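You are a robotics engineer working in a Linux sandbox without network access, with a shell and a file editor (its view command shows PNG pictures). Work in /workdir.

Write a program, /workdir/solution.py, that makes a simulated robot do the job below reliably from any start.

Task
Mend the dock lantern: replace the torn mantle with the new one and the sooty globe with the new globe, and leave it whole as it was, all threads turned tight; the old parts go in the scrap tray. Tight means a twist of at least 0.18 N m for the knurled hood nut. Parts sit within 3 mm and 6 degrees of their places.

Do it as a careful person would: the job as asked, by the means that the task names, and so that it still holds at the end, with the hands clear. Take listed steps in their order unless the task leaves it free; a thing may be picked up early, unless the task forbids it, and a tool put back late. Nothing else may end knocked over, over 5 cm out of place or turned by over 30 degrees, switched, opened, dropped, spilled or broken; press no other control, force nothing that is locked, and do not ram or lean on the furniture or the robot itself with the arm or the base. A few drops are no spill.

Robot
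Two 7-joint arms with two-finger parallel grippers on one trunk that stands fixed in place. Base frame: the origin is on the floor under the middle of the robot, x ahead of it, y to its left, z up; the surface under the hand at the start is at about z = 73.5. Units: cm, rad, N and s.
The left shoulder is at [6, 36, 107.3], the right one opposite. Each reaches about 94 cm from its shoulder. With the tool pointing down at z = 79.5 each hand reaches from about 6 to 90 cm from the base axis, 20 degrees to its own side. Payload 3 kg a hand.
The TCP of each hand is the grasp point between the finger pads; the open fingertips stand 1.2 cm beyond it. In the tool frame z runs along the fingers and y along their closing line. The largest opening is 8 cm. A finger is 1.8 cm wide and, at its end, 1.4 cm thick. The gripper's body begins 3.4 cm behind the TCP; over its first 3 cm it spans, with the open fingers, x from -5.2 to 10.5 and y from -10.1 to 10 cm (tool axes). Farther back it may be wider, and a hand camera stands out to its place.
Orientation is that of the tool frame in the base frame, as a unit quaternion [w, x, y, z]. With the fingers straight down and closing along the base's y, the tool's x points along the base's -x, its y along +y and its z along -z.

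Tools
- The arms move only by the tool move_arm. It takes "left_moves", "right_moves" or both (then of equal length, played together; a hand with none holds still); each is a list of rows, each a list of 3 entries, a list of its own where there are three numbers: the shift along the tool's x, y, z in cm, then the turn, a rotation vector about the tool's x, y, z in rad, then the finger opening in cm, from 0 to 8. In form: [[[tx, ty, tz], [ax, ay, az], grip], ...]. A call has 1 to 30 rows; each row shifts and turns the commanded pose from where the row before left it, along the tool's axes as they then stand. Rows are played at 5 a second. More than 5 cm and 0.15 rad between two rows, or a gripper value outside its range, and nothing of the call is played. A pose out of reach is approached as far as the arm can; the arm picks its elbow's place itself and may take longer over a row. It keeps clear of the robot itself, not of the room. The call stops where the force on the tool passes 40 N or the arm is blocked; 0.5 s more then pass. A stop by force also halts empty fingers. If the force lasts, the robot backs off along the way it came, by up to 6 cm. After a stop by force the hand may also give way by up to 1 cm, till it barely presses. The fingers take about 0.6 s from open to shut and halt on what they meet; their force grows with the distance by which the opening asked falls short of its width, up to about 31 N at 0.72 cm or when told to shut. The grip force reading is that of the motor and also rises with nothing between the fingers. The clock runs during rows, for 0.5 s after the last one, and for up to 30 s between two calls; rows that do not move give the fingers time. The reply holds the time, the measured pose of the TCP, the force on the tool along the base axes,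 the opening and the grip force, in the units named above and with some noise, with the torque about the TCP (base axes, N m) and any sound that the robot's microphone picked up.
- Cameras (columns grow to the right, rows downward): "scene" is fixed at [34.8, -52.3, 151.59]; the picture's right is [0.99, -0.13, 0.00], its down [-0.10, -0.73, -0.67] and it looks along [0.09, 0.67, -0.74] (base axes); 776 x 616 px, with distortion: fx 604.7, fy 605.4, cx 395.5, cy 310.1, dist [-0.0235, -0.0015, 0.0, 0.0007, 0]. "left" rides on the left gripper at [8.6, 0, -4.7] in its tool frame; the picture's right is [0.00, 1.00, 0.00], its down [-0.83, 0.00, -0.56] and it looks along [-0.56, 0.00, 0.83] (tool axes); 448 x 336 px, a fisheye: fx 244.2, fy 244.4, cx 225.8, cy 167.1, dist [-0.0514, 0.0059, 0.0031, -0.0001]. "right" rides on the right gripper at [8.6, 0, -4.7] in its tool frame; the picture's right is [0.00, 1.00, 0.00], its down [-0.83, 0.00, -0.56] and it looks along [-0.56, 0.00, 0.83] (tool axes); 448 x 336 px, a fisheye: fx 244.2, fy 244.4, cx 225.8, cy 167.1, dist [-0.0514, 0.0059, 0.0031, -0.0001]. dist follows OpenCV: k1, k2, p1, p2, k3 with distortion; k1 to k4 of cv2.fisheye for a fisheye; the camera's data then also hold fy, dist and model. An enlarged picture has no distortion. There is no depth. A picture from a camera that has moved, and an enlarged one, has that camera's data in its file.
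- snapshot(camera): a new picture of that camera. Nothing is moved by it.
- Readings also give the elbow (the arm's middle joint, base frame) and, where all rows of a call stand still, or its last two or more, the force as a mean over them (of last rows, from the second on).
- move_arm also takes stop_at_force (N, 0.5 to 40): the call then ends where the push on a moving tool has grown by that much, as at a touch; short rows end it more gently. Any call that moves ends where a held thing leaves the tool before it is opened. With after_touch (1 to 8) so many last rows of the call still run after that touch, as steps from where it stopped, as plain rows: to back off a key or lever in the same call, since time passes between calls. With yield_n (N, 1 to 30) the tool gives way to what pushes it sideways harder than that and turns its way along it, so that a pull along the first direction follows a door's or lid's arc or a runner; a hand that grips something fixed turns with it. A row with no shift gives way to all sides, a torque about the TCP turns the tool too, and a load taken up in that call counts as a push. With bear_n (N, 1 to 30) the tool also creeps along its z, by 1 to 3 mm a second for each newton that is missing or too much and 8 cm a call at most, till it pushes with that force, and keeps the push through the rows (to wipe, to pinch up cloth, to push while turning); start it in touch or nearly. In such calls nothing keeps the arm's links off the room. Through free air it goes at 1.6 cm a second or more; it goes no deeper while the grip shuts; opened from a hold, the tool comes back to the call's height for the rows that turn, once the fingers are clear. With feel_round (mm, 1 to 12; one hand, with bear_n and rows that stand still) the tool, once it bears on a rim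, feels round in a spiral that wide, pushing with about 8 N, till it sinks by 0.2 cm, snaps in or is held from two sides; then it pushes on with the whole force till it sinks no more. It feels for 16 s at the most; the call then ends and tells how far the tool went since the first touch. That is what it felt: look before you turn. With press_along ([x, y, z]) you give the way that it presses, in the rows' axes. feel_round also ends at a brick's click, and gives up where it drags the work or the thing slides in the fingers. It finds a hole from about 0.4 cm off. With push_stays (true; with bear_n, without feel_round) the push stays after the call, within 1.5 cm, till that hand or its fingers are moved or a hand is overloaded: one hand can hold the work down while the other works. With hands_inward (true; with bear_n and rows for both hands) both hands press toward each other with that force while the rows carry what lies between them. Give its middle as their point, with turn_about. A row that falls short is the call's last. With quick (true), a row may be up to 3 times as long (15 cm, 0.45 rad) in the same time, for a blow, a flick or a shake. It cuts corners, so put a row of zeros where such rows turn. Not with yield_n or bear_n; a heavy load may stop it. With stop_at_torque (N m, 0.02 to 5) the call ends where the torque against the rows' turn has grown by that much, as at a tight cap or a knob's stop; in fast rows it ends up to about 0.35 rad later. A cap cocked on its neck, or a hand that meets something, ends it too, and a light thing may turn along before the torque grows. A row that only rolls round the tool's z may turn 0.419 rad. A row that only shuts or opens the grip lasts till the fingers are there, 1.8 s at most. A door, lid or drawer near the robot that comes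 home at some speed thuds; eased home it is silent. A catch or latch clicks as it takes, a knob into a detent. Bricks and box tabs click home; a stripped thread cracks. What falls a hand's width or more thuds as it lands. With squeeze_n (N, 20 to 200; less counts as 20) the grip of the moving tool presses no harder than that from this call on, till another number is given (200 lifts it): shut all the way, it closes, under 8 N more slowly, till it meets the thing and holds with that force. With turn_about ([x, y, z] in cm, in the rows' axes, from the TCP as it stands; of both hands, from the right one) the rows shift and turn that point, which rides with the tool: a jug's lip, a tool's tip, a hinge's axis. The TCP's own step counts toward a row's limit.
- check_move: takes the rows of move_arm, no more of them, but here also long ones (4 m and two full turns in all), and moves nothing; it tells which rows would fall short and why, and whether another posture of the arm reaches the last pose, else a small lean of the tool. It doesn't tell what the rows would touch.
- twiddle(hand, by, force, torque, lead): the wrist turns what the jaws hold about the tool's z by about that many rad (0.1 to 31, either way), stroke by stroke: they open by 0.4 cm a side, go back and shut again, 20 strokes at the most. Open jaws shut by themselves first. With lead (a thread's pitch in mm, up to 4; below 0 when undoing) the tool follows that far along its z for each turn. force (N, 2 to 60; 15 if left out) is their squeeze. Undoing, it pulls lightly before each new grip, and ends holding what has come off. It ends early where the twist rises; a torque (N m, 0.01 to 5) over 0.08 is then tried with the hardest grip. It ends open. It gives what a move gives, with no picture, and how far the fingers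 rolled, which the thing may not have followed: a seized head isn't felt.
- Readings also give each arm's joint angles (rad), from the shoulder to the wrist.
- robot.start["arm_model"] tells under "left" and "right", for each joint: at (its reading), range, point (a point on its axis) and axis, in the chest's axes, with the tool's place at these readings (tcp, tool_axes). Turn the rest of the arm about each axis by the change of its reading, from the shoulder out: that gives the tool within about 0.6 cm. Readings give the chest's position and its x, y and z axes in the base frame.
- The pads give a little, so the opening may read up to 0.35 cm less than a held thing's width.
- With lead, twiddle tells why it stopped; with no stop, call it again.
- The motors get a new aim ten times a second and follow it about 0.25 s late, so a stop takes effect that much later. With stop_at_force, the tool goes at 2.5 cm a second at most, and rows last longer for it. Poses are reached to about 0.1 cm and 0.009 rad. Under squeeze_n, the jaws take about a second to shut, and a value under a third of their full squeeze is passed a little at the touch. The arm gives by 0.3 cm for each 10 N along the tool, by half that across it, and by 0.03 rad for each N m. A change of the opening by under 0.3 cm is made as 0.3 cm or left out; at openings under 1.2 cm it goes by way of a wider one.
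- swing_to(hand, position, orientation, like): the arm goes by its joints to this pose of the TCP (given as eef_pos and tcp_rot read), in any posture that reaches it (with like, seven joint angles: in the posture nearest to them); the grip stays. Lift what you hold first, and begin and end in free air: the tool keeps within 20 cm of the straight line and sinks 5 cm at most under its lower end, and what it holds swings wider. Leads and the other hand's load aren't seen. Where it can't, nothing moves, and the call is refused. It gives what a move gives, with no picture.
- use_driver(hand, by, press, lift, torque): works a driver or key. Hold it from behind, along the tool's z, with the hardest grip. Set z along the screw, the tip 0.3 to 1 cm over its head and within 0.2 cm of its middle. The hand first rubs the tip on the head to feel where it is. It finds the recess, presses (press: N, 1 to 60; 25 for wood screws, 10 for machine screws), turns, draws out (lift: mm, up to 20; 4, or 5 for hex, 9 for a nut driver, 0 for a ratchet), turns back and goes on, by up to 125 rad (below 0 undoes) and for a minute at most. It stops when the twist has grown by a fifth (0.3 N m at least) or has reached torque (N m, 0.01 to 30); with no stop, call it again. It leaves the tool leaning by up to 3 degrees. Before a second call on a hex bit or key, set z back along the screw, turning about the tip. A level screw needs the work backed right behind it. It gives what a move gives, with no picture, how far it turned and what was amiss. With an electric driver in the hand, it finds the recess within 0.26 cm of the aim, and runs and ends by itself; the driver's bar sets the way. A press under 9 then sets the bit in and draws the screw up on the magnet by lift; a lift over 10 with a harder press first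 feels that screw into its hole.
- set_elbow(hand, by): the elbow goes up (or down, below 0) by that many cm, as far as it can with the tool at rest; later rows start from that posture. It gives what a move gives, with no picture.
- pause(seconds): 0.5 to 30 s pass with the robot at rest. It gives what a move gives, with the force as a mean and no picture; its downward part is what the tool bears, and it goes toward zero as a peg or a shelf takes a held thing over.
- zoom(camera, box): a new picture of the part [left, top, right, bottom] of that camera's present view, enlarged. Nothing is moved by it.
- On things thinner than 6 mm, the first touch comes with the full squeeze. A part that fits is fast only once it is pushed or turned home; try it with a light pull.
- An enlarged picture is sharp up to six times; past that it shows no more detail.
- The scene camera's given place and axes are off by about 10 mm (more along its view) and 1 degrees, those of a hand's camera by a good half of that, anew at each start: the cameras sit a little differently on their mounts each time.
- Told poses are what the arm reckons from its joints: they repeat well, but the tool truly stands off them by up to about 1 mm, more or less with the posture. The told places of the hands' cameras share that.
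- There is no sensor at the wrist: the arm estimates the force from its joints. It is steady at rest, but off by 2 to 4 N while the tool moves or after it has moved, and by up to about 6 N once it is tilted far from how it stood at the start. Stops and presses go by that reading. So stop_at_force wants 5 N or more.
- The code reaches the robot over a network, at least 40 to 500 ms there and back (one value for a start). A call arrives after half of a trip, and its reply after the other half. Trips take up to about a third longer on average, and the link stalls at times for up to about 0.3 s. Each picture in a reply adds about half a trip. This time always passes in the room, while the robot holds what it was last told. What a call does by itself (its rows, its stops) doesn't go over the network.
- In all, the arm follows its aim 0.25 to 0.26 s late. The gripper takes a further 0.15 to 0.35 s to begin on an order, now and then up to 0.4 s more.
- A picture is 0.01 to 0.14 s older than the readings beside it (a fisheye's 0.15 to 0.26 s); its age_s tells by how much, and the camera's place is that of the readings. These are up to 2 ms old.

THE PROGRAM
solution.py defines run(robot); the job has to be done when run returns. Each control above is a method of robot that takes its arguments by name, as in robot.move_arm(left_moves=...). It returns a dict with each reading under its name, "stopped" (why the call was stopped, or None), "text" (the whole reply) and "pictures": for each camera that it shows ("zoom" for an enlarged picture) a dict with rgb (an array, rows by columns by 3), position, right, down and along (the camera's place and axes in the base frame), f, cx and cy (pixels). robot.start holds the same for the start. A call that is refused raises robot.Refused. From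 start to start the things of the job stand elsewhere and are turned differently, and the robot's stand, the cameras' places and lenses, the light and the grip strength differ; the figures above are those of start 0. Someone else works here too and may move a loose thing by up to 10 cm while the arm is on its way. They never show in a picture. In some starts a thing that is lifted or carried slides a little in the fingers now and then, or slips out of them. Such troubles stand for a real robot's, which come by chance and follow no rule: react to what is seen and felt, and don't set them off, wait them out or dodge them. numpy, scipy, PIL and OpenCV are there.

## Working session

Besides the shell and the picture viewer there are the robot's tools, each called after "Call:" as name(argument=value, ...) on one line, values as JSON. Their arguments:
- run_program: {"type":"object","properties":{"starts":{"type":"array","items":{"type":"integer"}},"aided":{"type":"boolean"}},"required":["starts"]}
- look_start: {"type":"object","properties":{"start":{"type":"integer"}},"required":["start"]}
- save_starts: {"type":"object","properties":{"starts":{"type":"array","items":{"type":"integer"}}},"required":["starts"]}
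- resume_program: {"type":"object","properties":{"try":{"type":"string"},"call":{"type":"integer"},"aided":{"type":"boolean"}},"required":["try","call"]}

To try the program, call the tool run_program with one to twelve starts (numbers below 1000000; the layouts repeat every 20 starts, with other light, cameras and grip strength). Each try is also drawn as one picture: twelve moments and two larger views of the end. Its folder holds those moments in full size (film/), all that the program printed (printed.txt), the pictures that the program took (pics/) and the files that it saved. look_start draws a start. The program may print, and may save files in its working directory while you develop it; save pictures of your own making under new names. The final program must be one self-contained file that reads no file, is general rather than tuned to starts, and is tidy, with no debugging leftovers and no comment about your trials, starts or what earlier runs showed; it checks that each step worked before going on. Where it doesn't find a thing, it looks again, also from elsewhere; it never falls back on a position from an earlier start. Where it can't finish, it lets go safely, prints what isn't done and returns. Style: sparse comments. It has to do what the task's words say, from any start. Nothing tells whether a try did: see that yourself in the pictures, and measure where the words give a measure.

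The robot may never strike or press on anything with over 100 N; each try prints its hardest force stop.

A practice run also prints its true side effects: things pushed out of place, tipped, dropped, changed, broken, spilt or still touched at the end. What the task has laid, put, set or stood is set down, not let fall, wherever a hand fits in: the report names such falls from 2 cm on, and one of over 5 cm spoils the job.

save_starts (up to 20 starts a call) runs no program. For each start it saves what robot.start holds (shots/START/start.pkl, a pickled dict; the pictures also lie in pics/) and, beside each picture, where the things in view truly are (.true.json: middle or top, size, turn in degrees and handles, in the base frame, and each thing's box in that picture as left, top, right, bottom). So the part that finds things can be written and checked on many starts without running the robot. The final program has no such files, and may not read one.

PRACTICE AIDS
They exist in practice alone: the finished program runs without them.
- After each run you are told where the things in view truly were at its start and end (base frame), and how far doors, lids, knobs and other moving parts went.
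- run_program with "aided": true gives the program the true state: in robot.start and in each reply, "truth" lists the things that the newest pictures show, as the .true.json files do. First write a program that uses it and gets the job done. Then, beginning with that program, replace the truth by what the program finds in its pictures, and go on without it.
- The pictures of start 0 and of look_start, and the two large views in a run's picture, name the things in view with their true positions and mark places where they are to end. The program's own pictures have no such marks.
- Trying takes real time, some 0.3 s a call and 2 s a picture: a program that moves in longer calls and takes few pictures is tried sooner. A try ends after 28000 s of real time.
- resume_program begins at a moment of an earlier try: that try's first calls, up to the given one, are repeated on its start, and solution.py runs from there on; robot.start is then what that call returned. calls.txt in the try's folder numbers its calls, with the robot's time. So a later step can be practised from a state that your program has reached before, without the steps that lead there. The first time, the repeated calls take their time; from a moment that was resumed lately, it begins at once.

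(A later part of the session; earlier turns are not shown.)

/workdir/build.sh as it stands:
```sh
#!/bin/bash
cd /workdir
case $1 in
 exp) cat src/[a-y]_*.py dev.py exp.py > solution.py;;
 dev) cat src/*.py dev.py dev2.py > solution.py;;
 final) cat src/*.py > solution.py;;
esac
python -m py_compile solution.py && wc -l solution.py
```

```bash
cd /workdir && sed -n 330,640p src/z_job.py; cat dev.py dev2.py mkresume.py; ./build.sh dev
```

```text
            raise Trouble(f"the {part.name} did not come up freely")
        self.check_hold(arm, part)

    def check_hold(self, arm, part):
        """Makes sure that the part is still held, and measures how it sits in the fingers."""
        if not self.between_fingers(arm, part):
            raise Trouble(f"the {part.name} slipped out")
        view = arm.look(apply(arm.tool @ part.hold, part.shape.middle), part.span)
        slack = [0.15, 0.15, 0.15, 0.005, 0.015, 0]
        fits = [fit([view], part.shape, view.tool @ part.hold, slack, 0.12)]
        for drop, angle in grid((0, 0.4, 0.8), (0, -0.2, 0.2)):
            swung = raised(view.tool @ pose(R=spin([0, angle, 0])) @ part.hold, -drop)
            T, good = fit([view], part.shape, swung, np.multiply(slack, [1, 1, 1.5, 1, 4 if angle else 1, 0]), 0.25)
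            fits.append((T, good - (0.12 if angle else 0.05)))
        T, good = best_of(fits)
        if good > 0.35:
            part.hold = inverse(view.tool) @ T
            arm.load = apply(part.hold, part.shape.surface())

    def let_go(self, arm, part):
        part.pose = arm.tool @ part.hold
        part.last_seen, part.hold, arm.load = part.middle, None, np.zeros((0, 3))
        arm.set_grip(part.opening, squeeze_n=200)

    # putting parts

    def plan_release(self, arm, part, goals, cloud, rises=(5, 11)):
        """Of the poses in which the part may end, turned any way about the vertical, the one that suits the arm."""
        options = [pose(g[:3, 3], spin(a * UP) @ g[:3, :3]) for g in goals for a in np.radians(range(0, 360, 10))]
        tools = [T @ inverse(part.hold) for T in options]
        bonus = -0.2 * (np.arange(len(options)) // 36) / len(goals)
        best = self.choose(arm, tools, cloud, part.opening, arm.load, rises, bonus)
        if best is None:
            raise Trouble(f"there is no room to put the {part.name}")
        return options[best]

    def free_spots(self, arm, part):
        """Places on the bare table, between the things that stand on it, the roomiest and nearest first."""
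        standing, foot = self.known(part, *self.stack), self.lantern.pose[:2, 3]
        marks = np.vstack([t.points()[:, :2] for t in standing if t in (self.tray, self.board, self.leaflet)]
                          + [foot, foot + [20, 0]]).astype(np.float32)
        hull = cv2.convexHull(marks)
        spots = grid(*np.linspace(marks.min(0), marks.max(0), 45).T)
        inside = np.array([cv2.pointPolygonTest(hull, (float(x), float(y)), True) for x, y in spots])
        room = cKDTree(np.vstack([t.points()[:, :2] for t in standing])).query(spots)[0] - part.shape.radius
        off = spots - foot
        worth = np.minimum(room, 8) - 0.12 * norm(off, axis=1) - 0.4 * np.maximum(0, -arm.sign * off[:, 1])
        chosen = []
        for i in np.argsort(-worth):
            spot = np.r_[spots[i], TABLE]
            if (len(chosen) < 6 and inside[i] > 0.5 * part.shape.radius and room[i] > 1.5
                    and self.floor(spot) == TABLE and all(norm(spot - other) > 5 for other in chosen)):
                chosen.append(spot)
        if not chosen:
            raise Trouble(f"there is no free place for the {part.name}")
        return chosen

    def lower(self, arm, part, goal):
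        """Sets the held part down at a pose and looks at where it stands."""
        arm.travel(raised(goal, 3) @ inverse(part.hold), self.cloud())
        self.check_hold(arm, part)
        tool = goal @ inverse(part.hold)
        arm.go(raised(tool, 1.8))
        touched = arm.line(raised(tool, -1.2), 0.25, stop_at_force=5)
        if not touched or arm.tool[2, 3] > tool[2, 3] + 1.0 or not self.between_fingers(arm, part):
            raise Trouble(f"the {part.name} did not touch down where it should")
        self.let_go(arm, part)
        arm.go(raised(arm.tool, 6), 1.5)
        arm.set_grip(8)
        part.pose = self.inspect(arm, part, part.pose)

    def park(self, arm, part):
        goals = [pose(spot) for spot in self.free_spots(arm, part)]
        self.lower(arm, part, self.plan_release(arm, part, goals, self.cloud()))

    def scrap(self, arm, part):
        self.measure_tray(arm, part)
        ends = [pose(apply(self.tray.pose, (x, 0, TRAY_FLOOR))) for x in (-4.3, 4.3)]
        for other in self.parts:
            if other is not part and self.in_tray(other):
                ends = [max(ends, key=lambda T: apart(T, other.pose))]
        self.lower(arm, part, self.plan_release(arm, part, ends, self.cloud()))
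        self.measure_tray(arm, part)

    def thread_on(self, arm, part, R=None):
        """Lowers the held part, with axes R, over the rod as far as it goes."""
        clear = ROD_TOP + 2.5 - part.seat
        if R is None:
            seat, cloud = raised(self.lantern.pose, part.seat), self.cloud(self.lantern, *self.stack)
            R = self.plan_release(arm, part, [seat], cloud, (5, clear + 1))[:3, :3]

        def tool_at(rise):
            return pose(self.lantern.pose[:3, 3] + (part.seat + rise) * UP, R) @ inverse(part.hold)

        def left():
            return arm.tool[2, 3] - tool_at(0)[2, 3]

        high = tool_at(clear)
        arm.travel(shifted(high, -6.5 * unit(high[:3, 0] * [1, 1, 0])), self.cloud())
        self.check_hold(arm, part)
        self.measure_lantern(arm, part)
        arm.go(tool_at(clear))
        arm.settle(tool_at(clear), 0.06)
        if not arm.line(tool_at(part.entry + 0.5), 0.5, stop_at_force=7):
            arm.settle(tool_at(part.entry + 0.5), 0.025)
        down = arm.tool[:3, :3].T @ -UP
        wriggle = [[STILL, (turn * down).tolist(), 0] for turn in (0, 0, 0.1, 0.1, -0.1, -0.1, -0.1, -0.1, 0.1, 0.1)]
        feel = dict(bear_n=5, feel_round=3)
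        for rows, how in ((None, None), (wriggle, dict(bear_n=8)), (arm.still(5), feel), (arm.still(5), feel)):
            if rows:
                arm.play(rows, press_along=down.tolist(), **how)
            arm.line(raised(arm.tool, -left() - 0.6), 0.3, stop_at_force=6)
            if not self.between_fingers(arm, part):
                raise Trouble(f"the {part.name} slipped out")
            if left() < (THREAD + 0.25 if part is self.nut else min(1.0, part.entry / 2)):
                return
        raise Trouble(f"the {part.name} did not go down the rod")

    def leave_seated(self, arm, part):
        """Lets go, backs off and checks in a picture that the part sits in its place."""
        self.let_go(arm, part)
        arm.go(self.over(part, arm.tool), 1.5)
        arm.set_grip(8)
        if part is self.nut:
            self.measure_lantern(arm)
        self.look_on_rod(arm, part, 0.35)
        if part not in self.stack:
            raise Trouble(f"the {part.name} does not sit in its place")

    def fit_on(self, arm, part):
        self.thread_on(arm, part)
        self.leave_seated(arm, part)

    # the nut

    def wound_up(self, arm, way):
        """The tool pose that grips the seated nut, with the wrist rolled to where a stroke begins."""
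        heading = arm.bearing(self.lantern.pose[:3, 3]) - arm.sign * 225 + way * 120
        return pose(apply(self.lantern.pose, self.nut.seat * UP + self.nut.spot), aim(heading))

    @staticmethod
    def twist(arm, step, **stop):
        """Rolls the gripped nut by ten steps while bearing on it; gives the turn made and whether it met the torque."""
        before = arm.tool
        arm.play(arm.still(3), bear_n=PRESS)
        why = arm.play([[STILL, [0, 0, step], 0]] * 10, bear_n=PRESS, **stop)["stopped"]
        turn = np.sign(step) * rotvec(before[:3, :3].T @ arm.tool[:3, :3])[2]
        return (turn + 1) % (2 * np.pi) - 1, "torque" in (why or "")

    @staticmethod
    def roll_back(arm, back, to):
        """Opens the fingers round the nut and rolls them back for the next stroke."""
        count, arm.grip = int(abs(back) / ROLL) + 1, 3.8
        arm.play(arm.still() + [[[0, 0, -0.4], STILL, arm.grip]] + [[STILL, [0, 0, back / count], arm.grip]] * count)
        arm.settle(to, 0.07)

    def unscrew(self, arm, nut):
        arm.grip = 8
        arm.travel(raised(self.wound_up(arm, -1), 6.5), self.cloud())
        self.measure_lantern(arm)
        start = self.wound_up(arm, -1)
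        rise = np.clip(nut.pose[2, 3] - self.lantern.pose[2, 3] - nut.seat, 0, THREAD)
        arm.grip = nut.opening
        arm.go(raised(start, rise + 3))
        if arm.line(raised(start, rise), 0.5, stop_at_force=8):
            raise Trouble("the hand met something over the nut")
        arm.settle(raised(start, rise))
        for _ in range(int(max(0, THREAD - rise - 0.1) / (10 * ROLL * LEAD))):
            self.grip(arm, nut)
            turn, _ = self.twist(arm, -ROLL)
            rise += turn * LEAD
            self.roll_back(arm, turn, raised(start, rise))
        arm.play([[STILL, [0, 0, -ROLL], arm.grip]] * 3)
        for _ in range(5):
            reply = arm.call("twiddle", hand=arm.side, by=-15, force=25, lead=-20 * np.pi * LEAD)
            if "come off" in (reply["stopped"] or ""):
                self.grip(arm, nut)
                nut.pose = pose(arm.tool[:3, 3] - nut.spot)
                return
        raise Trouble("the nut does not come off")

    def screw_on(self, arm, nut):
        across = self.wound_up(arm, 1)[:3, :3] @ nut.hold[:3, 0]
        self.thread_on(arm, nut, spin(np.arctan2(across[1], across[0]) * UP))
        start, total, firm = self.wound_up(arm, 1), 0.0, 0
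        while True:
            turn, met = self.twist(arm, 0.1 if firm else ROLL, stop_at_torque=TIGHT)
            total, firm = total + max(turn, 0.5), firm + 1 if met else 0
            jammed = firm > 1 and total * LEAD < 0.6 * THREAD
            if firm > 1 and not jammed:
                turn += self.twist(arm, 0.05)[0]
            if jammed or firm == 3 or total * LEAD > 1.6 * THREAD:
                break
            self.roll_back(arm, -turn, raised(start, max(0, THREAD - total * LEAD)))
            self.grip(arm, nut)
        self.tight = firm == 3
        self.leave_seated(arm, nut)

    # the whole

    def recover(self, arm, part):
        """After a step that failed: takes stock of the part and gets the hand into free air."""
        def rise():
            return arm.line(raised(arm.tool, max(2, TABLE + 33 - arm.tool[2, 3])), 0.5, stop_at_force=10)

        self.mishaps.append(arm.tool)
        if part.hold is not None:
            if self.between_fingers(arm, part) and not rise():
                return
            self.let_go(arm, part)
            part.pose = None
        elif arm.width < 7:
            arm.set_grip(min(8, max(part.opening, arm.width + 0.6 * (arm.grip == 0))), squeeze_n=200)
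        rise()

    def move(self, arm, part, put, done):
        """Takes a part and puts it somewhere, till it is seen to be there. A part that lay, or that would not go
        on, is first stood on the table and taken anew."""
        anew = False
        for _ in range(12):
            try:
                if part.hold is None:
                    if part.pose is None:
                        self.locate(arm, part)
                    if done(part):
                        return
                    anew = tilt(part.pose) >= UPSET
                    self.take(arm, part)
                (self.park if anew else put)(arm, part)
            except Trouble as trouble:
                print(f"Trying again, as {trouble}.")
                self.recover(arm, part)
                anew = anew or done == self.seated
        raise Trouble(f"the {part.name} could not be moved")

    def prepare(self):
        self.survey()
        self.withdraw(self.right)
        self.calibrate(self.left)
        place = self.lantern.pose[:3, 3] + [10, 27, 0] if self.board.pose is None else self.board.middle
        for part in (self.new_globe, self.new_mantle):
            self.find(self.left, part, place)
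        self.withdraw(self.left)
        self.calibrate(self.right)

    def finish(self):
        self.withdraw(self.right)
        if not self.tight:
            raise Trouble("the nut did not take the full twist")

    def give_up(self):
        """Sets down what is held and clears the hands away, as far as that can be done."""
        for arm in (self.right, self.left):
            try:
                for part in self.parts:
                    if part.hold is not None and len(arm.load):
                        self.mishaps = []
                        self.park(arm, part)
                self.withdraw(arm)
            except (Trouble, self.robot.Refused) as trouble:
                print(f"The {arm.side} hand stays where it is, as {trouble}.")

    def steps(self):
        right, left = self.right, self.left
        off, away, on = (self.park, self.off_lantern), (self.scrap, self.in_tray), (self.fit_on, self.seated)
        return [("finding the things", self.prepare),
                ("taking the nut off", self.move, right, self.nut, *off),
                ("taking the hood off", self.move, right, self.hood, *off),
                ("taking the burner head off", self.move, right, self.head, *off),
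                ("scrapping the sooty globe", self.move, right, self.old_globe, *away),
                ("scrapping the torn mantle", self.move, right, self.old_mantle, *away),
                ("clearing the right hand away", self.withdraw, right),
                ("fitting the new mantle", self.move, left, self.new_mantle, *on),
                ("fitting the new globe", self.move, left, self.new_globe, *on),
                ("clearing the left hand away", self.withdraw, left),
                ("putting the burner head back", self.move, right, self.head, *on),
                ("putting the hood back", self.move, right, self.hood, *on),
                ("screwing the nut on", self.move, right, self.nut, self.screw_on, self.seated),
                ("making sure that the nut is tight", self.finish)]

    def work(self, steps):
        for i, (_, step, *arguments) in enumerate(steps):
            try:
                self.mishaps = []
                step(*arguments)
            except (Trouble, self.robot.Refused) as trouble:
                print(f"Stopped, as {trouble}. Not done: {'; '.join(name for name, *_ in steps[i:])}.")
                self.give_up()
                return
        print("The lantern is mended.")


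def run(robot):
    job = Job(robot)
    job.work(job.steps())


# ---- DEV ----
import pickle as _pk, time as _time
from PIL import Image as _Im
np.set_printoptions(precision=2, suppress=True, linewidth=200)
TRUTH = {}
_look, _call, _count = Arm.look, Arm.call, [0, 0]
def _call2(self, control, **a):
    r = _call(self, control, **a)
    _count[1] += 1
    for t in r.get('truth') or []: TRUTH[t['name']] = t
    return r
def _look2(self, point=None, size=None):
    v = _look(self, point, size)
    v.n = _count[0]; _count[0] += 1
    _pk.dump(dict(picture=v.picture, tool=v.tool, width=self.width, side=self.side, mount=self.mount, told=self.told_mount, truth=dict(TRUTH), point=point, size=size, clock=self.state['clock'], call=_count[1]), open('v%03d.pkl' % v.n, 'wb'))
    return v
Arm.look, Arm.call = _look2, _call2

NAMES={'hood nut':'knurled hood nut','hood':'lantern hood','spares board':'lantern spares board','leaflet':'lantern leaflet','lantern':'dock lantern'}
JOB=[None]
def _err(t,T=None):
    T=t.pose if T is None else T
    tr=TRUTH.get(NAMES.get(t.name,t.name))
    if T is None: return 'None'
    m=apply(T,t.shape.middle) if isinstance(t.shape,Turned) else T[:3,3]
    s='%s tilt %.1f'%(m,tilt(T))
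    if tr: s+=' ERR %s (true tilt %s)'%(m-tr['centre'],tr.get('tilt'))
    return s
_LOG=open('log.txt','w'); _print=print
def log(*a): _print('%6.1f #%d v%d'%(JOB[0].right.state['clock'],_count[1],_count[0]-1),*a,flush=True,file=_LOG)
def print(*a,**k):
    log('!!',*a); _print('%.0f'%JOB[0].right.state['clock'],*[str(x)[:200] for x in a],flush=True)
def _wrap(cls,name,after=None,before=None):
    f=getattr(cls,name); static=isinstance(cls.__dict__[name],staticmethod)
    def g(self,*a,**k):
        if cls is Job: JOB[0]=self
        b=before(self,*a,**k) if before else None
        r=f(*a,**k) if static else f(self,*a,**k)
        if after: after(self,r,b,*a,**k)
        return r
    g.__name__=name
    setattr(cls,name,g)
_fit=fit; Q=[]
def fit(*a,**k):
    r=_fit(*a,**k); Q.append(r[1]); return r
def _q():
    s='q%.2f'%max(Q or [0]); Q.clear(); return s
def _clr(*a,**k): Q.clear()
def _hd(T): return 'hd %.0f lean %.0f'%(np.degrees(np.arctan2(T[1,0],T[0,0])),180-tilt(T))
def _st(s):
    st=dict(s.robot.start); st['pictures']={k:{a:b for a,b in p.items() if a!='rgb'} for k,p in st['pictures'].items()}
    _pk.dump(st,open('start.pkl','wb'))
_wrap(Job,'survey',lambda s,r,b:[log(t.name,_err(t)) for t in s.things[:4]],_st)
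_wrap(Job,'calibrate',lambda s,r,b,a:log('calib',a.side,a.mount[:3,3]-a.told_mount[:3,3],_err(s.lantern),_q()),_clr)
_wrap(Job,'measure_lantern',lambda s,r,b,a,h=None:log('  lantern moved',s.lantern.pose[:3,3]-b[:3,3],np.array(Q[-4:]),_q()),lambda s,*a:(Q.clear(),s.lantern.pose)[1])
_wrap(Job,'measure_tray',lambda s,r,b,*a:log('  tray',_err(s.tray),_q()),_clr)
_wrap(Job,'inspect',lambda s,r,b,a,p,g:log('  inspect',p.name,'None' if r is None else _err(p,r),_q()),_clr)
_wrap(Job,'find',None,lambda s,a,p,pl:log(' find',p.name,np.array(pl)))
_wrap(Job,'close_on',lambda s,r,b,a,p:log(' closed',p.name,a.width,a.state[a.side+'_finger_force'],_hd(a.tool),a.joints))
def _ch(s,r,b,a,p):
    D=inverse(b)@p.hold
    log('  hold',p.name,'w',a.width,'d',apply(D,p.shape.middle)-p.shape.middle,np.degrees(rotvec(D[:3,:3])),_q(),_err(p,a.tool@p.hold).split('tilt',1)[1])
_wrap(Job,'check_hold',_ch,lambda s,a,p:(Q.clear(),p.hold)[1])
_wrap(Job,'let_go',lambda s,r,b,a,p:log(' let go',p.name,_err(p),_hd(a.tool),a.joints))
_wrap(Job,'look_on_rod',lambda s,r,b,a,p,l:log(' on rod',p.name,p in s.stack,_err(p),np.array(Q),_q()),_clr)
def _tw(s,r,b,a,step,**k):
    x=''
    if TRUTH and (step>0 or 0):
        a.call('snapshot',camera=a.side) if r[1] or step<0.2 else 0
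        n,l=TRUTH['knurled hood nut'],TRUTH['dock lantern']; x=(n['centre'],(n['yaw']-l['yaw'])%360,l['yaw']) if r[1] or step<0.2 else ''
    log('   twist %.2f'%step,'%.2f'%r[0],r[1],a.tool[:3,3],a.state[a.side+'_contact_force'],a.state[a.side+'_torque'],a.state[a.side+'_finger_force'],x)
_wrap(Job,'twist',_tw)
def _mv(s,a,p,put,done):
    log('MOVE',p.name,put.__name__)
    step=[i for i,x in enumerate(s.steps()) if len(x)>4 and x[3] is p and x[4]==put][0]
    _pk.dump(dict(step=step,poses={t.name:(t.pose,getattr(t,'last_seen',None)) for t in s.things},stack=[p.name for p in s.stack],arms={a.side:(a.mount,a.told_mount) for a in (s.left,s.right)}),open('state%03d.pkl'%_count[1],'wb'))
_wrap(Job,'move',None,_mv)
def _cl(s,r,b,c,**k):
    for l in r['text'].split('\n'):
        if 'sound' in l or 'hear' in l or 'microphone' in l: log('   SOUND',l)
    if c in('twiddle','swing_to') or k.get('press_along') or (r['stopped'] and not k.get('stop_at_force') and not k.get('stop_at_torque')): log('   ',c,'feel' if k.get('feel_round') else 'wriggle' if k.get('press_along') else '',s.tool[:3,3],r.get('fingers rolled',''),r['stopped'])
    elif r['stopped'] and not k.get('stop_at_torque'): log('    touch',s.tool[:3,3],r[s.side+'_contact_force'],r['stopped'][28:70])
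_wrap(Arm,'call',_cl)
_wrap(Job,'work',None,lambda s,st:0)
"""usage: mkresume.py RUN STATECALL [expfile]: builds solution.py that resumes with the saved state"""
import sys,pickle,base64,glob,os,numpy as np
run,call=sys.argv[1],int(sys.argv[2])
d=f'runs/{run}'
if os.path.exists(d+'/start.pkl'): st=pickle.load(open(d+'/start.pkl','rb'))
else: st=pickle.load(open(f"shots/{int(run.split('start')[1])}/start.pkl",'rb'))
st={k:v for k,v in st.items() if k not in('truth','text')}
st['pictures']={k:{a:(None if a=='rgb' else b) for a,b in p.items()} for k,p in st['pictures'].items()}
state=pickle.load(open(d+'/state%03d.pkl'%call,'rb'))
blob=base64.b64encode(pickle.dumps((st,state))).decode()
src=''.join(open(f).read() for f in sorted(glob.glob('src/*.py'))+['dev.py','dev2.py'])
src+='''
import base64 as _b64
_ST,_STATE=_pk.loads(_b64.b64decode(%r))
class _Proxy:
    def __init__(s,r): s._r=r; s.start=_ST
    def __getattr__(s,n): return getattr(s._r,n)
def restore(robot):
    for p in _ST['pictures'].values(): p['rgb']=np.zeros((336,448,3),np.uint8)
    job=Job(_Proxy(robot)); JOB[0]=job
    job.right.state.update(robot.start)
    for t in job.things:
        t.pose,seen=_STATE['poses'][t.name]
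        if seen is not None: t.last_seen=seen
    job.stack[:]=[p for n in _STATE['stack'] for p in job.parts if p.name==n]
    for a in (job.left,job.right): a.mount,a.told_mount=_STATE['arms'][a.side]
    _count[1]=%d
    return job
def run(robot):
    job=restore(robot)
    job.work(job.steps()[_STATE['step']:])
'''%(blob,call)
if len(sys.argv)>3: src+=open(sys.argv[3]).read()
open('solution.py','w').write(src)
compile(src,'s','exec'); print('ok')
1405 solution.py
```

Call:
run_program(starts=[0,1,3,5,7,12], aided=true)

```text
start 0: the program ran to its end; ended at 772 s after 418 calls; force stops 0; side effects: none; picture: runs/017_start0/film.png
truly, at the start (base frame, cm): dock lantern middle [40.2, 14.7, 84.7], turned -100.0 degrees; new mantle middle [55.0, 41.9, 77.2], turned 49.0 degrees; new globe middle [45.4, 39.6, 78.4], turned 39.0 degrees; lantern hood middle [40.2, 14.6, 92.5], turned -100.0 degrees; knurled hood nut middle [40.2, 14.6, 95.7], turned -100.0 degrees; sooty globe middle [40.2, 14.6, 87.2], turned -100.0 degrees; dock scrap top [48.5, -11.6, 73.9], turned -65.0 degrees; lantern spares board middle [51.3, 38.0, 74.9], turned -78.0 degrees; lantern leaflet middle [81.4, 17.6, 86.8], turned -84.0 degrees
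truly, at the end (base frame, cm): dock lantern middle [40.1, 14.5, 84.7], turned 144.0 degrees; new mantle middle [40.0, 14.6, 86.0], turned 7.0 degrees; new globe middle [39.9, 14.6, 87.2], turned 30.0 degrees; lantern hood middle [40.0, 14.5, 92.5], turned -108.0 degrees; knurled hood nut middle [58.7, 19.8, 74.6], turned -139.0 degrees; torn mantle middle [46.3, -7.7, 76.7], turned -48.0 degrees; sooty globe middle [49.8, -15.5, 77.9], turned 103.0 degrees; dock scrap top [48.5, -11.6, 73.9], turned -65.0 degrees; lantern spares board middle [51.3, 38.0, 74.9], turned -78.0 degrees
202 Trying again, as the right arm was stopped: stopped in row 2 (right hand): the held thing left the tool; the commanded pose is now the measured one.
697 Trying again, as the right arm was stopped: stopped in row 5 (right hand): the held thing left the tool; the commanded pose is now the measured one.
725 Trying again, as the right arm can't get there: it found no way there; nothing moved.
729 Trying again, as the right arm can't get there: it found no way there; nothing moved.
733 Trying again, as the right arm can't get there: it found no way there; nothing moved.
737 Trying again, as the right arm can't get there: it found no way there; nothing moved.
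741 Trying again, as the right arm can't get there: it found no way there; nothing moved.
745 Trying again, as the right arm can't get there: it found no way there; nothing moved.
749 Trying again, as the right arm can't get there: it found no way there; nothing moved.
753 Trying again, as the right arm can't get there: it found no way there; nothing moved.
757 Trying again, as the right arm can't get there: it found no way there; nothing moved.
761 Trying again, as the right arm can't get there: it found no way there; nothing moved.
765 Trying again, as the right arm can't get there: it found no way there; nothing moved.
767 Stopped, as the hood nut could not be moved. Not done: screwing the nut on; making sure that the nut is tight.

start 1: the program ran to its end; ended at 453 s after 251 calls; force stops 0; side effects: dock mantle is still touched; picture: runs/017_start1/film.png
truly, at the start (base frame, cm): dock lantern middle [49.7, 0.0, 84.7], turned -79.0 degrees; new mantle middle [73.3, 16.1, 75.0], turned 58.0 degrees; new globe middle [54.7, 33.9, 78.2], turned -8.0 degrees; lantern hood middle [49.8, -0.1, 92.5], turned -79.0 degrees; knurled hood nut middle [49.8, -0.1, 95.7], turned -79.0 degrees; sooty globe middle [49.8, -0.1, 87.2], turned -79.0 degrees; dock scrap top [64.4, -26.8, 73.9], turned -100.0 degrees; lantern spares board middle [61.6, 27.0, 74.9], turned -95.0 degrees; scrap tray middle [64.4, -26.8, 75.0], turned -100.0 degrees
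truly, at the end (base frame, cm): dock lantern middle [49.8, 0.0, 84.7], turned -79.0 degrees; new mantle middle [72.5, 16.5, 121.6], turned 59.0 degrees; new globe middle [54.7, 33.9, 78.2], turned -8.0 degrees; burner head middle [82.6, -18.1, 74.6], turned -120.0 degrees; lantern hood middle [62.5, -7.7, 75.6], turned -69.0 degrees; knurled hood nut middle [72.3, -7.7, 74.6], turned 22.0 degrees; torn mantle middle [65.1, -22.7, 76.7], turned -179.0 degrees; sooty globe middle [63.4, -31.2, 77.9], turned -171.0 degrees; dock scrap top [64.4, -26.8, 73.9], turned -100.0 degrees; lantern leaflet middle [94.7, 12.3, 86.8], turned -87.0 degrees
419 Trying again, as there is no room to put the new mantle.
432 Trying again, as there is no room to put the new mantle.
434 Trying again, as there is no room to put the new mantle.
436 Trying again, as there is no room to put the new mantle.
438 Trying again, as there is no room to put the new mantle.
440 Trying again, as there is no room to put the new mantle.
443 Trying again, as there is no room to put the new mantle.
445 Trying again, as there is no room to put the new mantle.
447 Trying again, as there is no room to put the new mantle.
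448 Trying again, as there is no room to put the new mantle.
449 Trying again, as there is no room to put the new mantle.
451 Trying again, as there is no room to put the new mantle.
452 Stopped, as the new mantle could not be moved. Not done: fitting the new mantle; fitting the new globe; clearing the left hand away; putting the burner head back; putting the hood back; screwing the n
453 The left hand stays where it is, as there is no room to put the new mantle.

start 3: the program ran to its end; ended at 855 s after 519 calls; force stops 0; side effects: none; picture: runs/017_start3/film.png
truly, at the start (base frame, cm): dock lantern middle [54.0, 11.5, 84.7], turned -90.0 degrees; new mantle middle [44.1, 27.3, 75.0], turned 100.0 degrees; new globe middle [52.6, 41.0, 78.4], turned -139.0 degrees; lantern hood middle [54.0, 11.5, 92.5], turned -90.0 degrees; knurled hood nut middle [54.0, 11.5, 95.7], turned -90.0 degrees; sooty globe middle [54.0, 11.5, 87.2], turned -90.0 degrees; dock scrap top [52.9, -14.8, 73.9], turned -79.0 degrees; lantern spares board middle [56.2, 36.4, 74.9], turned -78.0 degrees; scrap tray middle [52.9, -14.8, 75.0], turned -79.0 degrees
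truly, at the end (base frame, cm): dock lantern middle [54.1, 11.6, 84.7], turned -86.0 degrees; new mantle middle [54.2, 11.5, 86.0], turned 133.0 degrees; new globe middle [54.2, 11.5, 87.2], turned -75.0 degrees; lantern hood middle [54.1, 11.5, 92.5], turned -42.0 degrees; knurled hood nut middle [54.1, 11.5, 95.7], turned 46.0 degrees; torn mantle middle [51.9, -10.4, 76.7], turned 67.0 degrees; sooty globe middle [53.3, -18.9, 77.9], turned -85.0 degrees; dock scrap top [53.0, -14.8, 73.9], turned -79.0 degrees; lantern spares board middle [56.2, 36.4, 74.9], turned -78.0 degrees
281 Trying again, as the burner head slipped out.
352 Trying again, as the sooty globe slipped out.
855 The lantern is mended.

start 5: the program ran to its end; ended at 1026 s after 580 calls; force stops 0; side effects: none; picture: runs/017_start5/film.png
truly, at the start (base frame, cm): dock lantern middle [39.1, 12.2, 84.7], turned -100.0 degrees; new mantle middle [52.8, 26.0, 77.2], turned -103.0 degrees; new globe middle [51.4, 43.6, 78.0], turned -179.0 degrees; lantern hood middle [39.1, 12.2, 92.5], turned -100.0 degrees; knurled hood nut middle [39.1, 12.2, 95.7], turned -100.0 degrees; sooty globe middle [39.1, 12.2, 87.2], turned -100.0 degrees; dock scrap top [49.4, -19.7, 73.9], turned -81.0 degrees; scrap tray middle [49.4, -19.7, 75.0], turned -81.0 degrees
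truly, at the end (base frame, cm): dock lantern middle [39.1, 12.3, 84.7], turned -99.0 degrees; new mantle middle [39.1, 12.4, 86.0], turned -93.0 degrees; new globe middle [39.1, 12.3, 87.2], turned -178.0 degrees; lantern hood middle [39.1, 12.4, 92.5], turned -88.0 degrees; knurled hood nut middle [39.1, 12.3, 95.7], turned 176.0 degrees; torn mantle middle [48.9, -15.6, 76.7], turned -179.0 degrees; sooty globe middle [50.1, -23.8, 77.9], turned -171.0 degrees; dock scrap top [49.4, -19.7, 73.9], turned -81.0 degrees
655 Trying again, as the hood does not sit in its place.
703 Trying again, as the hood does not sit in its place.
1026 The lantern is mended.

start 7: the program ran to its end; ended at 833 s after 446 calls; force stops 0; side effects: none; picture: runs/017_start7/film.png
truly, at the start (base frame, cm): dock lantern middle [31.2, -4.3, 84.7], turned -100.0 degrees; new mantle middle [47.9, 14.6, 77.2], turned 110.0 degrees; new globe middle [40.1, 32.7, 78.2], turned 141.0 degrees; lantern hood middle [31.2, -4.4, 92.5], turned -100.0 degrees; knurled hood nut middle [31.2, -4.4, 95.7], turned -100.0 degrees; sooty globe middle [31.2, -4.4, 87.2], turned -100.0 degrees; dock scrap top [36.9, -30.2, 73.9], turned -55.0 degrees; lantern leaflet middle [74.1, -4.7, 86.8], turned -79.0 degrees; lantern spares board middle [42.8, 22.4, 74.9], turned -90.0 degrees; scrap tray middle [36.9, -30.2, 75.0], turned -55.0 degrees
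truly, at the end (base frame, cm): dock lantern middle [31.3, -4.2, 84.7], turned -99.0 degrees; new mantle middle [31.3, -4.3, 86.0], turned 115.0 degrees; new globe middle [31.3, -4.3, 87.2], turned 122.0 degrees; lantern hood middle [31.3, -4.2, 92.5], turned -158.0 degrees; knurled hood nut middle [31.3, -4.3, 95.7], turned 110.0 degrees; torn mantle middle [34.1, -26.8, 76.7], turned -133.0 degrees; sooty globe middle [39.2, -34.0, 77.9], turned -89.0 degrees; dock scrap top [36.9, -30.2, 73.9], turned -55.0 degrees; scrap tray middle [36.9, -30.2, 75.0], turned -55.0 degrees
833 The lantern is mended.

start 12: the program ran to its end; ended at 76 s after 40 calls; force stops 0; side effects: none; picture: runs/017_start12/film.png
truly, at the start (base frame, cm): dock lantern middle [52.0, 9.2, 84.7], turned -104.0 degrees; new mantle middle [47.2, 30.0, 75.0], turned 114.0 degrees; new globe middle [61.0, 42.1, 78.4], turned -50.0 degrees; lantern hood middle [52.0, 9.2, 92.5], turned -104.0 degrees; knurled hood nut middle [52.0, 9.2, 95.7], turned -104.0 degrees; sooty globe middle [52.0, 9.2, 87.2], turned -104.0 degrees; dock scrap top [61.0, -15.6, 73.9], turned -113.0 degrees; scrap tray middle [61.0, -15.6, 75.0], turned -113.0 degrees; lantern spares board middle [58.0, 37.9, 74.9], turned -71.0 degrees
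truly, at the end (base frame, cm): dock lantern middle [52.0, 9.2, 84.7], turned -104.0 degrees; new mantle middle [47.2, 30.0, 75.0], turned 114.0 degrees; new globe middle [61.0, 42.1, 78.4], turned -50.0 degrees; lantern hood middle [52.0, 9.2, 92.5], turned -104.0 degrees; knurled hood nut middle [52.0, 9.2, 95.7], turned -104.0 degrees; sooty globe middle [52.0, 9.2, 87.2], turned -104.0 degrees; dock scrap top [61.0, -15.6, 73.9], turned -113.0 degrees
70 Stopped, as the left camera could not be lined up on the lantern. Not done: finding the things; taking the nut off; taking the hood off; taking the burner head off; scrapping the sooty globe; scrappin
```

```bash
cd /workdir && ls runs/017_start0 | head -30 && cut -c1-260 runs/017_start0/log.txt
```

```text
calls.txt
film
film.png
log.txt
pics
printed.txt
solution.py
start.pkl
state036.pkl
state133.pkl
state160.pkl
state181.pkl
state209.pkl
state236.pkl
state265.pkl
state302.pkl
state329.pkl
state357.pkl
v000.pkl
v001.pkl
v002.pkl
v003.pkl
v004.pkl
v005.pkl
v006.pkl
v007.pkl
v008.pkl
v009.pkl
v010.pkl
v011.pkl
   4.1 #4 v1 lantern [40.58 14.2  84.7 ] tilt 0.0 ERR [ 0.38 -0.5   0.  ] (true tilt 0)
   4.1 #4 v1 scrap tray [ 48.21 -11.52  73.5 ] tilt 0.0
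   4.1 #4 v1 spares board [51.3  37.22 73.5 ] tilt 0.0
   4.1 #4 v1 leaflet [81.86 17.15 73.5 ] tilt 0.0
  28.9 #16 v7 calib left [ 0.39 -0.01 -0.26] [40.21 14.67 84.72] tilt 0.0 ERR [ 0.01 -0.03  0.02] (true tilt 0) q0.89
  28.9 #16 v7  find new globe [51.3  37.22 74.4 ]
  36.8 #20 v9   inspect new globe [45.33 39.53 78.26] tilt 0.0 ERR [-0.07 -0.07 -0.14] (true tilt 0) q0.81
  36.8 #20 v9  find new mantle [51.3  37.22 74.4 ]
  42.8 #24 v11   inspect new mantle [54.95 41.95 77.25] tilt 0.0 ERR [-0.05  0.05  0.05] (true tilt 0) q0.91
  68.1 #36 v17 calib right [ 0.48 -0.11 -1.07] [40.2  14.69 84.78] tilt 0.0 ERR [-0.   -0.01  0.08] (true tilt 0) q0.71
  68.1 #36 v17 MOVE hood nut park
  71.5 #38 v18   lantern moved [-0.01 -0.04  0.  ] [0.83 0.83] q0.83
  85.6 #47 v18    twist -0.42 4.18 False [40.23 14.67 96.34] [-3.2, -3.0, 13.8] [-0.21, -0.17, 0.0] 31.2 
  97.3 #53 v18    twist -0.42 4.18 False [40.26 14.69 96.45] [-3.7, -1.7, 11.1] [-0.22, -0.04, 0.0] 30.3 
 108.1 #58 v18    twist -0.42 4.18 False [40.22 14.67 96.48] [-1.9, -4.4, 12.2] [0.07, 0.12, -0.08] 31.0 
 121.8 #66 v18    twist -0.42 4.17 False [40.31 14.74 96.59] [3.5, -0.2, 12.3] [0.2, -0.01, 0.11] 31.1 
 133.3 #72 v18    twist -0.42 4.18 False [40.21 14.67 96.69] [0.8, -0.9, 11.7] [-0.17, 0.03, -0.15] 30.6 
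 143.9 #77 v18    twist -0.42 4.18 False [40.21 14.66 96.76] [-1.0, -2.5, 12.1] [-0.31, -0.06, 0.15] 31.0 
 155.4 #83 v18    twist -0.42 4.17 False [40.29 14.75 96.87] [1.9, -0.1, 12.4] [0.0, -0.02, -0.1] 31.2 
 167.9 #90 v18    twist -0.42 4.18 False [40.24 14.7  96.9 ] [-1.9, -2.6, 11.4] [0.14, 0.05, -0.02] 31.0 
 197.1 #94 v18     twiddle  [40.22 14.62 97.55] -6.981 it has come off its thread and is still held
 199.6 #97 v19   hold hood nut w 2.72 d [-0.09  0.02  0.05] [-0.07  1.1   0.  ] q0.74  1.1 ERR [0.01 0.1  0.04] (true tilt 0)
 201.7 #98 v19     move_arm  [ 40.14  14.67 102.07]  stopped in row 2 (right hand): the held thing left the tool; the commanded pose is now the measured one
 201.7 #98 v19 !! Trying again, as the right arm was stopped: stopped in row 2 (right hand): the held thing left the tool; the commanded pose is now the measured one.
 203.0 #99 v19  let go hood nut [ 40.16  14.76 101.62] tilt 1.1 ERR [-0.04  0.06  5.12] (true tilt 0) hd 93 lean 0 [ 0.02  0.44  1.07  1.88 -0.45  1.08 -3.49]
 208.5 #102 v20  on rod hood nut False [40.22 14.67 96.32] tilt 2.3 ERR [ 0.02 -0.03 -0.18] (true tilt 0) [0.89 0.92 0.92] q0.92
 217.1 #105 v21   lantern moved [ 0.02  0.06 -0.  ] [0.58 0.58 0.01] q0.58
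 232.4 #114 v21    twist -0.42 4.17 False [40.24 14.79 96.4 ] [-1.2, -0.6, 14.5] [-0.13, -0.15, -0.32] 31.2 
 279.1 #120 v21     twiddle  [40.09 14.66 97.34] -4.189 it has come off its thread and is still held
 282.1 #123 v22   hold hood nut w 2.74 d [-0.1   0.03  0.09] [-0.   -1.12 -0.  ] q0.71  1.1 ERR [-0.03  0.07  0.02] (true tilt 0)
 290.2 #127 v23   hold hood nut w 2.74 d [-0.04  0.01  0.05] [-0.05 -0.72 -0.  ] q0.75  0.6 ERR [ 0.03 -0.08  0.  ] (true tilt 1)
 294.6 #129 v23     touch [58.4   7.27 75.6 ] [-1.4, 0.4, 0.8] d): the arm was blocked (forearm on someth
 295.6 #130 v23  let go hood nut [58.55  7.32 75.25] tilt 0.9 ERR [ 0.05 -0.18  0.65] (true tilt 0) hd 29 lean 2 [-1.92 -0.98  2.54  1.62  0.76  0.73 -3.39]
 298.7 #133 v24   inspect hood nut [58.46  7.46 74.6 ] tilt 0.0 ERR [-0.04 -0.04 -0.  ] (true tilt 0) q0.82
 298.7 #133 v24 MOVE hood park
 302.9 #136 v25   lantern moved [-0.12 -0.21  0.  ] [0.7  0.7  0.57] q0.70
 319.4 #148 v25  closed hood 4.74 31.0 hd 0 lean 0 [-1.28 -0.55  2.18  1.95  0.56  0.93 -2.53]
 323.2 #150 v26   hold hood w 4.76 d [ 0.12  0.01 -0.01] [-0.13  0.28  0.  ] q0.80  0.3 ERR [-0.05  0.    0.04] (true tilt 0)
 330.9 #154 v27   hold hood w 4.76 d [ 0.01 -0.   -0.01] [-0.1   0.09  0.  ] q0.84  0.3 ERR [-0.04  0.04 -0.03] (true tilt 1)
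 335.0 #156 v27     touch [64.29 -2.41 77.03] [-1.3, 1.2, 0.1] ): the force on the tool changed by as muc
 336.3 #157 v27  let go hood [64.22 -2.46 75.62] tilt 0.3 ERR [ 0.02 -0.06  0.02] (true tilt 0) hd 20 lean 0 [-2.03 -0.99  2.45  1.63  0.8   0.82 -3.41]
 339.4 #160 v28   inspect hood [64.21 -2.44 75.62] tilt 0.0 ERR [ 0.01 -0.04  0.02] (true tilt 0) q0.83
 339.4 #160 v28 MOVE burner head park
 344.8 #163 v29   lantern moved [-0.05 -0.01 -0.  ] [0.81 0.81 0.64] q0.81
 353.7 #168 v29  closed burner head 3.08 31.3 hd 40 lean 40 [-1.51 -0.43  2.6   2.37  0.43 -0.25 -3.09]
 357.9 #170 v30   hold burner head w 3.08 d [ 0.05  0.03 -0.02] [ 0.01  0.09 -0.  ] q0.88  0.2 ERR [-0.06 -0.02  0.04] (true tilt 0)
 372.5 #175 v31   hold burner head w 3.08 d [ 0.02  0.   -0.11] [ 0.01  0.42 -0.  ] q0.88  0.4 ERR [ 0.03 -0.03 -0.13] (true tilt 0)
 376.8 #177 v31     touch [55.23 17.17 75.83] [-0.1, 0.1, 0.1] d): the force on the tool changed by as mu
 377.9 #178 v31  let go burner head [55.27 17.17 74.49] tilt 0.2 ERR [ 0.07 -0.03 -0.11] (true tilt 0) hd 140 lean 40 [-2.01 -1.31  2.32  1.12  1.5   1.51  0.81]
 381.1 #181 v32   inspect burner head [55.21 17.22 74.58] tilt 0.0 ERR [ 0.01  0.02 -0.02] (true tilt 0) q0.90
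 381.1 #181 v32 MOVE sooty globe scrap
 385.3 #184 v33   lantern moved [-0.03  0.09 -0.  ] [0.76 0.76 0.72] q0.76
 399.2 #193 v33  closed sooty globe 0.48 31.4 hd 150 lean 45 [-1.5  -0.74  2.1   1.93  1.29  1.59  0.59]
 405.8 #195 v34   hold sooty globe w 0.46 d [ 0.04 -0.07 -0.13] [-0.12  0.09  0.  ] q0.79  0.1 ERR [ 0.03 -0.02 -0.08] (true tilt 0)
 411.7 #199 v35   tray [ 48.07 -11.61  73.5 ] tilt 0.0 ERR [-0.43 -0.01 -1.5 ] (true tilt 0) q0.95
 416.6 #201 v36   hold sooty globe w 0.46 d [-0.01 -0.02  0.01] [ 0.02  0.12 -0.  ] q0.84  0.1 ERR [ 0.07 -0.01 -0.03] (true tilt 0)
 420.8 #203 v36     touch [ 46.62 -17.58  81.46] [0.1, -0.9, -0.2] d): the force on the tool changed by as mu
 422.0 #204 v36  let go sooty globe [ 49.91 -15.52  77.88] tilt 0.2 ERR [ 0.11 -0.02 -0.02] (true tilt 0) hd 120 lean 45 [-1.93 -0.74  2.09  2.29  1.36  1.49  0.29]
 425.5 #207 v37   inspect sooty globe [ 49.85 -15.46  77.89] tilt 0.0 ERR [ 0.05  0.04 -0.01] (true tilt 0) q0.90
 428.0 #209 v38   tray [ 48.27 -11.41  73.5 ] tilt 0.0 ERR [-0.23  0.19 -1.5 ] (true tilt 0) q0.95
 428.0 #209 v38 MOVE torn mantle scrap
 431.4 #211 v39   lantern moved [ 0.11 -0.07 -0.  ] [0.8  0.8  0.83] q0.83
 446.4 #220 v39  closed torn mantle 2.12 17.4 hd 140 lean 52 [-1.59 -0.83  2.16  1.85  1.5   1.62  0.67]
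 453.0 #222 v40   hold torn mantle w 2.12 d [-0.04  0.03 -0.01] [-0.   -1.35  0.  ] q0.96  1.4 ERR [0.05 0.06 0.11] (true tilt 1)
 458.4 #225 v41   tray [ 48.05 -11.56  73.5 ] tilt 0.0 ERR [-0.45  0.04 -1.5 ] (true tilt 0) q0.95
 464.4 #227 v42   hold torn mantle w 2.12 d [-0.01  0.   -0.02] [ 0.04  0.18 -0.  ] q0.98  0.1 ERR [-0.09  0.    0.05] (true tilt 0)
 468.6 #229 v42     touch [46.1  -7.38 79.85] [-1.3, 1.0, 0.4] d): the force on the tool changed by as mu
 469.9 #230 v42  let go torn mantle [46.3  -7.64 76.77] tilt 0.3 ERR [-0.    0.06  0.07] (true tilt 0) hd -50 lean 53 [-1.2  -0.96  2.14  2.3  -0.18  0.59 -1.06]
 473.1 #233 v43   inspect torn mantle [46.27 -7.65 76.75] tilt 0.0 ERR [-0.03  0.05  0.05] (true tilt 0) q0.96
 476.0 #235 v44   tray [ 48.3  -11.64  73.5 ] tilt 0.0 ERR [-0.2  -0.04 -1.5 ] (true tilt 0) q0.92
 480.7 #236 v44 MOVE new mantle fit_on
 484.6 #238 v45   inspect new mantle [54.94 41.92 77.24] tilt 0.0 ERR [-0.06  0.02  0.04] (true tilt 0) q0.76
 489.1 #241 v46   inspect new mantle [54.97 41.92 77.23] tilt 0.0 ERR [-0.03  0.02  0.03] (true tilt 0) q0.78
 498.2 #247 v46  closed new mantle 2.08 17.2 hd -119 lean 52 [-0.23  0.69 -0.1   1.85  0.61  1.42  0.35]
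 501.3 #249 v47   hold new mantle w 2.08 d [0.01 0.03 0.04] [-0.39 -0.5  -0.  ] q0.82  0.6 ERR [-0.04 -0.03  0.01] (true tilt 1)
 504.8 #251 v48   hold new mantle w 2.08 d [ 0.01 -0.    0.  ] [-0.06 -0.13 -0.  ] q0.85  0.1 ERR [0.04 0.03 0.05] (true tilt 0)
 504.8 #252 v49   lantern moved [-0.09  0.06 -0.  ] [0.74 0.74 0.82] q0.82
 523.1 #261 v49     touch [40.27 14.66 89.03] [2.0, -1.3, 1.8] ): the force on the tool changed by as muc
 524.4 #262 v49  let go new mantle [40.04 14.64 86.07] tilt 0.1 ERR [0.04 0.04 0.07] (true tilt 0) hd -159 lean 53 [0.15 0.32 0.17 2.22 0.47 1.42 0.41]
 528.3 #265 v50  on rod new mantle True [40.02 14.57 86.13] tilt 0.0 ERR [ 0.02 -0.03  0.13] (true tilt 0) [0.68 0.68 0.24] q0.68
 528.3 #265 v50 MOVE new globe fit_on
 532.5 #268 v51   inspect new globe [45.34 39.63 78.33] tilt 0.0 ERR [-0.06  0.03 -0.07] (true tilt 0) q0.90
 536.7 #271 v52   inspect new globe [45.32 39.62 78.34] tilt 0.0 ERR [-0.08  0.02 -0.06] (true tilt 0) q0.89
 548.5 #281 v52  closed new globe 0.48 31.0 hd -150 lean 45 [-0.09  0.48 -0.04  2.14  0.3   1.28  0.2 ]
 551.5 #283 v53   hold new globe w 0.46 d [-0.08 -0.09 -0.03] [-0.61  0.01  0.  ] q0.87  0.8 ERR [-0.07  0.01 -0.14] (true tilt 1)
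 555.0 #285 v54   hold new globe w 0.46 d [ 0.   -0.   -0.01] [-0.2   0.04  0.  ] q0.80  0.2 ERR [-0.06  0.07 -0.06] (true tilt 0)
 555.0 #286 v55   lantern moved [-0.01 -0.05 -0.  ] [0.6  0.6  0.67] q0.67
 575.8 #297 v55     touch [41.56 10.99 90.62] [1.7, -1.1, 1.1] : the force on the tool changed by as much
 576.9 #298 v55  let go new globe [40.02 14.54 87.15] tilt 0.2 ERR [ 0.12  0.04 -0.05] (true tilt 0) hd -159 lean 45 [0.2  0.26 0.21 2.21 0.47 1.32 0.5 ]
 580.6 #301 v56  on rod new globe True [40.01 14.52 87.28] tilt 0.0 ERR [0.11 0.02 0.08] (true tilt 0) [0.8  0.62 0.66] q0.80
 584.0 #302 v56 MOVE burner head fit_on
 589.3 #304 v57   inspect burner head [55.21 17.18 74.58] tilt 0.0 ERR [ 0.01 -0.02 -0.02] (true tilt 0) q0.89
 593.4 #307 v58   inspect burner head [55.25 17.2  74.57] tilt 0.0 ERR [ 0.05  0.   -0.03] (true tilt 0) q0.88
 599.1 #311 v58  closed burner head 3.06 31.7 hd 140 lean 40 [-2.08 -1.25  2.47  1.12  1.36  1.44  0.82]
 602.2 #313 v59   hold burner head w 3.06 d [ 0.01  0.03 -0.05] [-0.03  0.28  0.  ] q0.90  0.3 ERR [ 0.03 -0.01 -0.04] (true tilt 0)
 605.0 #315 v60   hold burner head w 3.06 d [-0.02 -0.    0.05] [-0.03 -0.29 -0.  ] q0.91  0.2 ERR [0.09 0.01 0.03] (true tilt 0)
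 605.0 #316 v61   lantern moved [ 0.05  0.02 -0.  ] [0.68 0.68 0.77] q0.77
 621.3 #325 v61     touch [40.04 14.57 91.46] [-0.8, -0.4, 1.6] d): the force on the tool changed by as mu
 622.6 #326 v61  let go burner head [40.07 14.59 90.28] tilt 0.1 ERR [ 0.07 -0.01 -0.02] (true tilt 0) hd 160 lean 40 [-1.66 -0.74  2.29  1.7   1.09  1.56  0.61]
 625.9 #329 v62  on rod burner head True [40.06 14.55 90.35] tilt 0.0 ERR [ 0.06 -0.05  0.05] (true tilt 0) [0.94 0.94 0.1 ] q0.94
 625.9 #329 v62 MOVE hood fit_on
 629.2 #331 v63   inspect hood [64.22 -2.4  75.6 ] tilt 0.0 ERR [ 0.02 -0.    0.  ] (true tilt 0) q0.88
 632.8 #334 v64   inspect hood [64.23 -2.4  75.6 ] tilt 0.0 ERR [ 0.03 -0.    0.  ] (true tilt 0) q0.81
 643.2 #342 v64  closed hood 4.8 31.6 hd 130 lean 0 [-1.83 -1.19  2.15  1.6   1.13  1.02  0.82]
 646.3 #344 v65   hold hood w 4.8 d [0.05 0.03 0.03] [ 0.04  0.18 -0.  ] q0.79  0.2 ERR [0.08 0.03 0.07] (true tilt 0)
 652.5 #347 v66   hold hood w 4.8 d [ 0.01 -0.   -0.  ] [ 0.05  0.08 -0.  ] q0.84  0.1 ERR [0.04 0.01 0.07] (true tilt 0)
 652.5 #348 v67   lantern moved [-0.08  0.   -0.  ] [0.72 0.72 0.62] q0.72
 662.7 #353 v67     touch [40.   14.48 93.95] [-0.1, 0.2, -0.6] ): the force on the tool changed by as muc
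 663.9 #354 v67  let go hood [40.06 14.57 92.57] tilt 0.3 ERR [-0.04  0.07  0.07] (true tilt 0) hd -140 lean 1 [-1.18 -0.64  2.05  1.95  0.68  0.97 -0.16]
 666.8 #357 v68  on rod hood True [39.99 14.55 92.58] tilt 0.0 ERR [-0.11  0.05  0.08] (true tilt 0) [0.78 0.78 0.28] q0.78
 666.8 #357 v68 MOVE hood nut screw_on
 675.4 #361 v69   inspect hood nut [58.5   7.45 74.62] tilt 0.0 ERR [-0.   -0.05  0.02] (true tilt 0) q0.70
 680.4 #364 v70   inspect hood nut [58.45  7.43 74.62] tilt 0.0 ERR [-0.05 -0.07  0.02] (true tilt 0) q0.76
 691.1 #372 v70  closed hood nut 2.72 30.6 hd -0 lean 0 [-1.92 -1.02  2.51  1.58  0.77  0.81 -2.87]
 694.1 #374 v71   hold hood nut w 2.72 d [-0.1   0.04  0.08] [ 0.02  1.24 -0.  ] q0.76  1.2 ERR [0.08 0.01 0.12] (true tilt 0)
 696.6 #375 v71    SOUND heard: thud
 696.6 #375 v71     move_arm  [58.44  7.52 92.15]  stopped in row 5 (right hand): the held thing left the tool; the commanded pose is now the measured one
 696.6 #375 v71 !! Trying again, as the right arm was stopped: stopped in row 5 (right hand): the held thing left the tool; the commanded pose is now the measured one.
 698.0 #376 v71  let go hood nut [58.55  7.48 91.72] tilt 1.4 ERR [ -0.15 -12.32  17.12] (true tilt 180) hd -0 lean 0 [-1.79 -0.75  2.32  1.63  0.62  1.04 -2.79]
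 704.7 #377 v71  find hood nut [58.55  7.48 91.72]
 719.5 #382 v73   inspect hood nut [58.72 19.73 74.73] tilt 179.4 ERR [ 0.02 -0.07  0.13] (true tilt 180) q0.73
 725.2 #384 v73 !! Trying again, as the right arm can't get there: it found no way there; nothing moved.
 729.1 #386 v73 !! Trying again, as the right arm can't get there: it found no way there; nothing moved.
 733.1 #388 v73 !! Trying again, as the right arm can't get there: it found no way there; nothing moved.
 737.0 #390 v73 !! Trying again, as the right arm can't get there: it found no way there; nothing moved.
 741.0 #392 v73 !! Trying again, as the right arm can't get there: it found no way there; nothing moved.
 744.7 #394 v73 !! Trying again, as the right arm can't get there: it found no way there; nothing moved.
 748.7 #396 v73 !! Trying again, as the right arm can't get there: it found no way there; nothing moved.
 752.6 #398 v73 !! Trying again, as the right arm can't get there: it found no way there; nothing moved.
 756.6 #400 v73 !! Trying again, as the right arm can't get there: it found no way there; nothing moved.
 760.6 #402 v73 !! Trying again, as the right arm can't get there: it found no way there; nothing moved.
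 764.6 #404 v73 !! Trying again, as the right arm can't get there: it found no way there; nothing moved.
 766.6 #405 v73 !! Stopped, as the hood nut could not be moved. Not done: screwing the nut on; making sure that the nut is tight.
```

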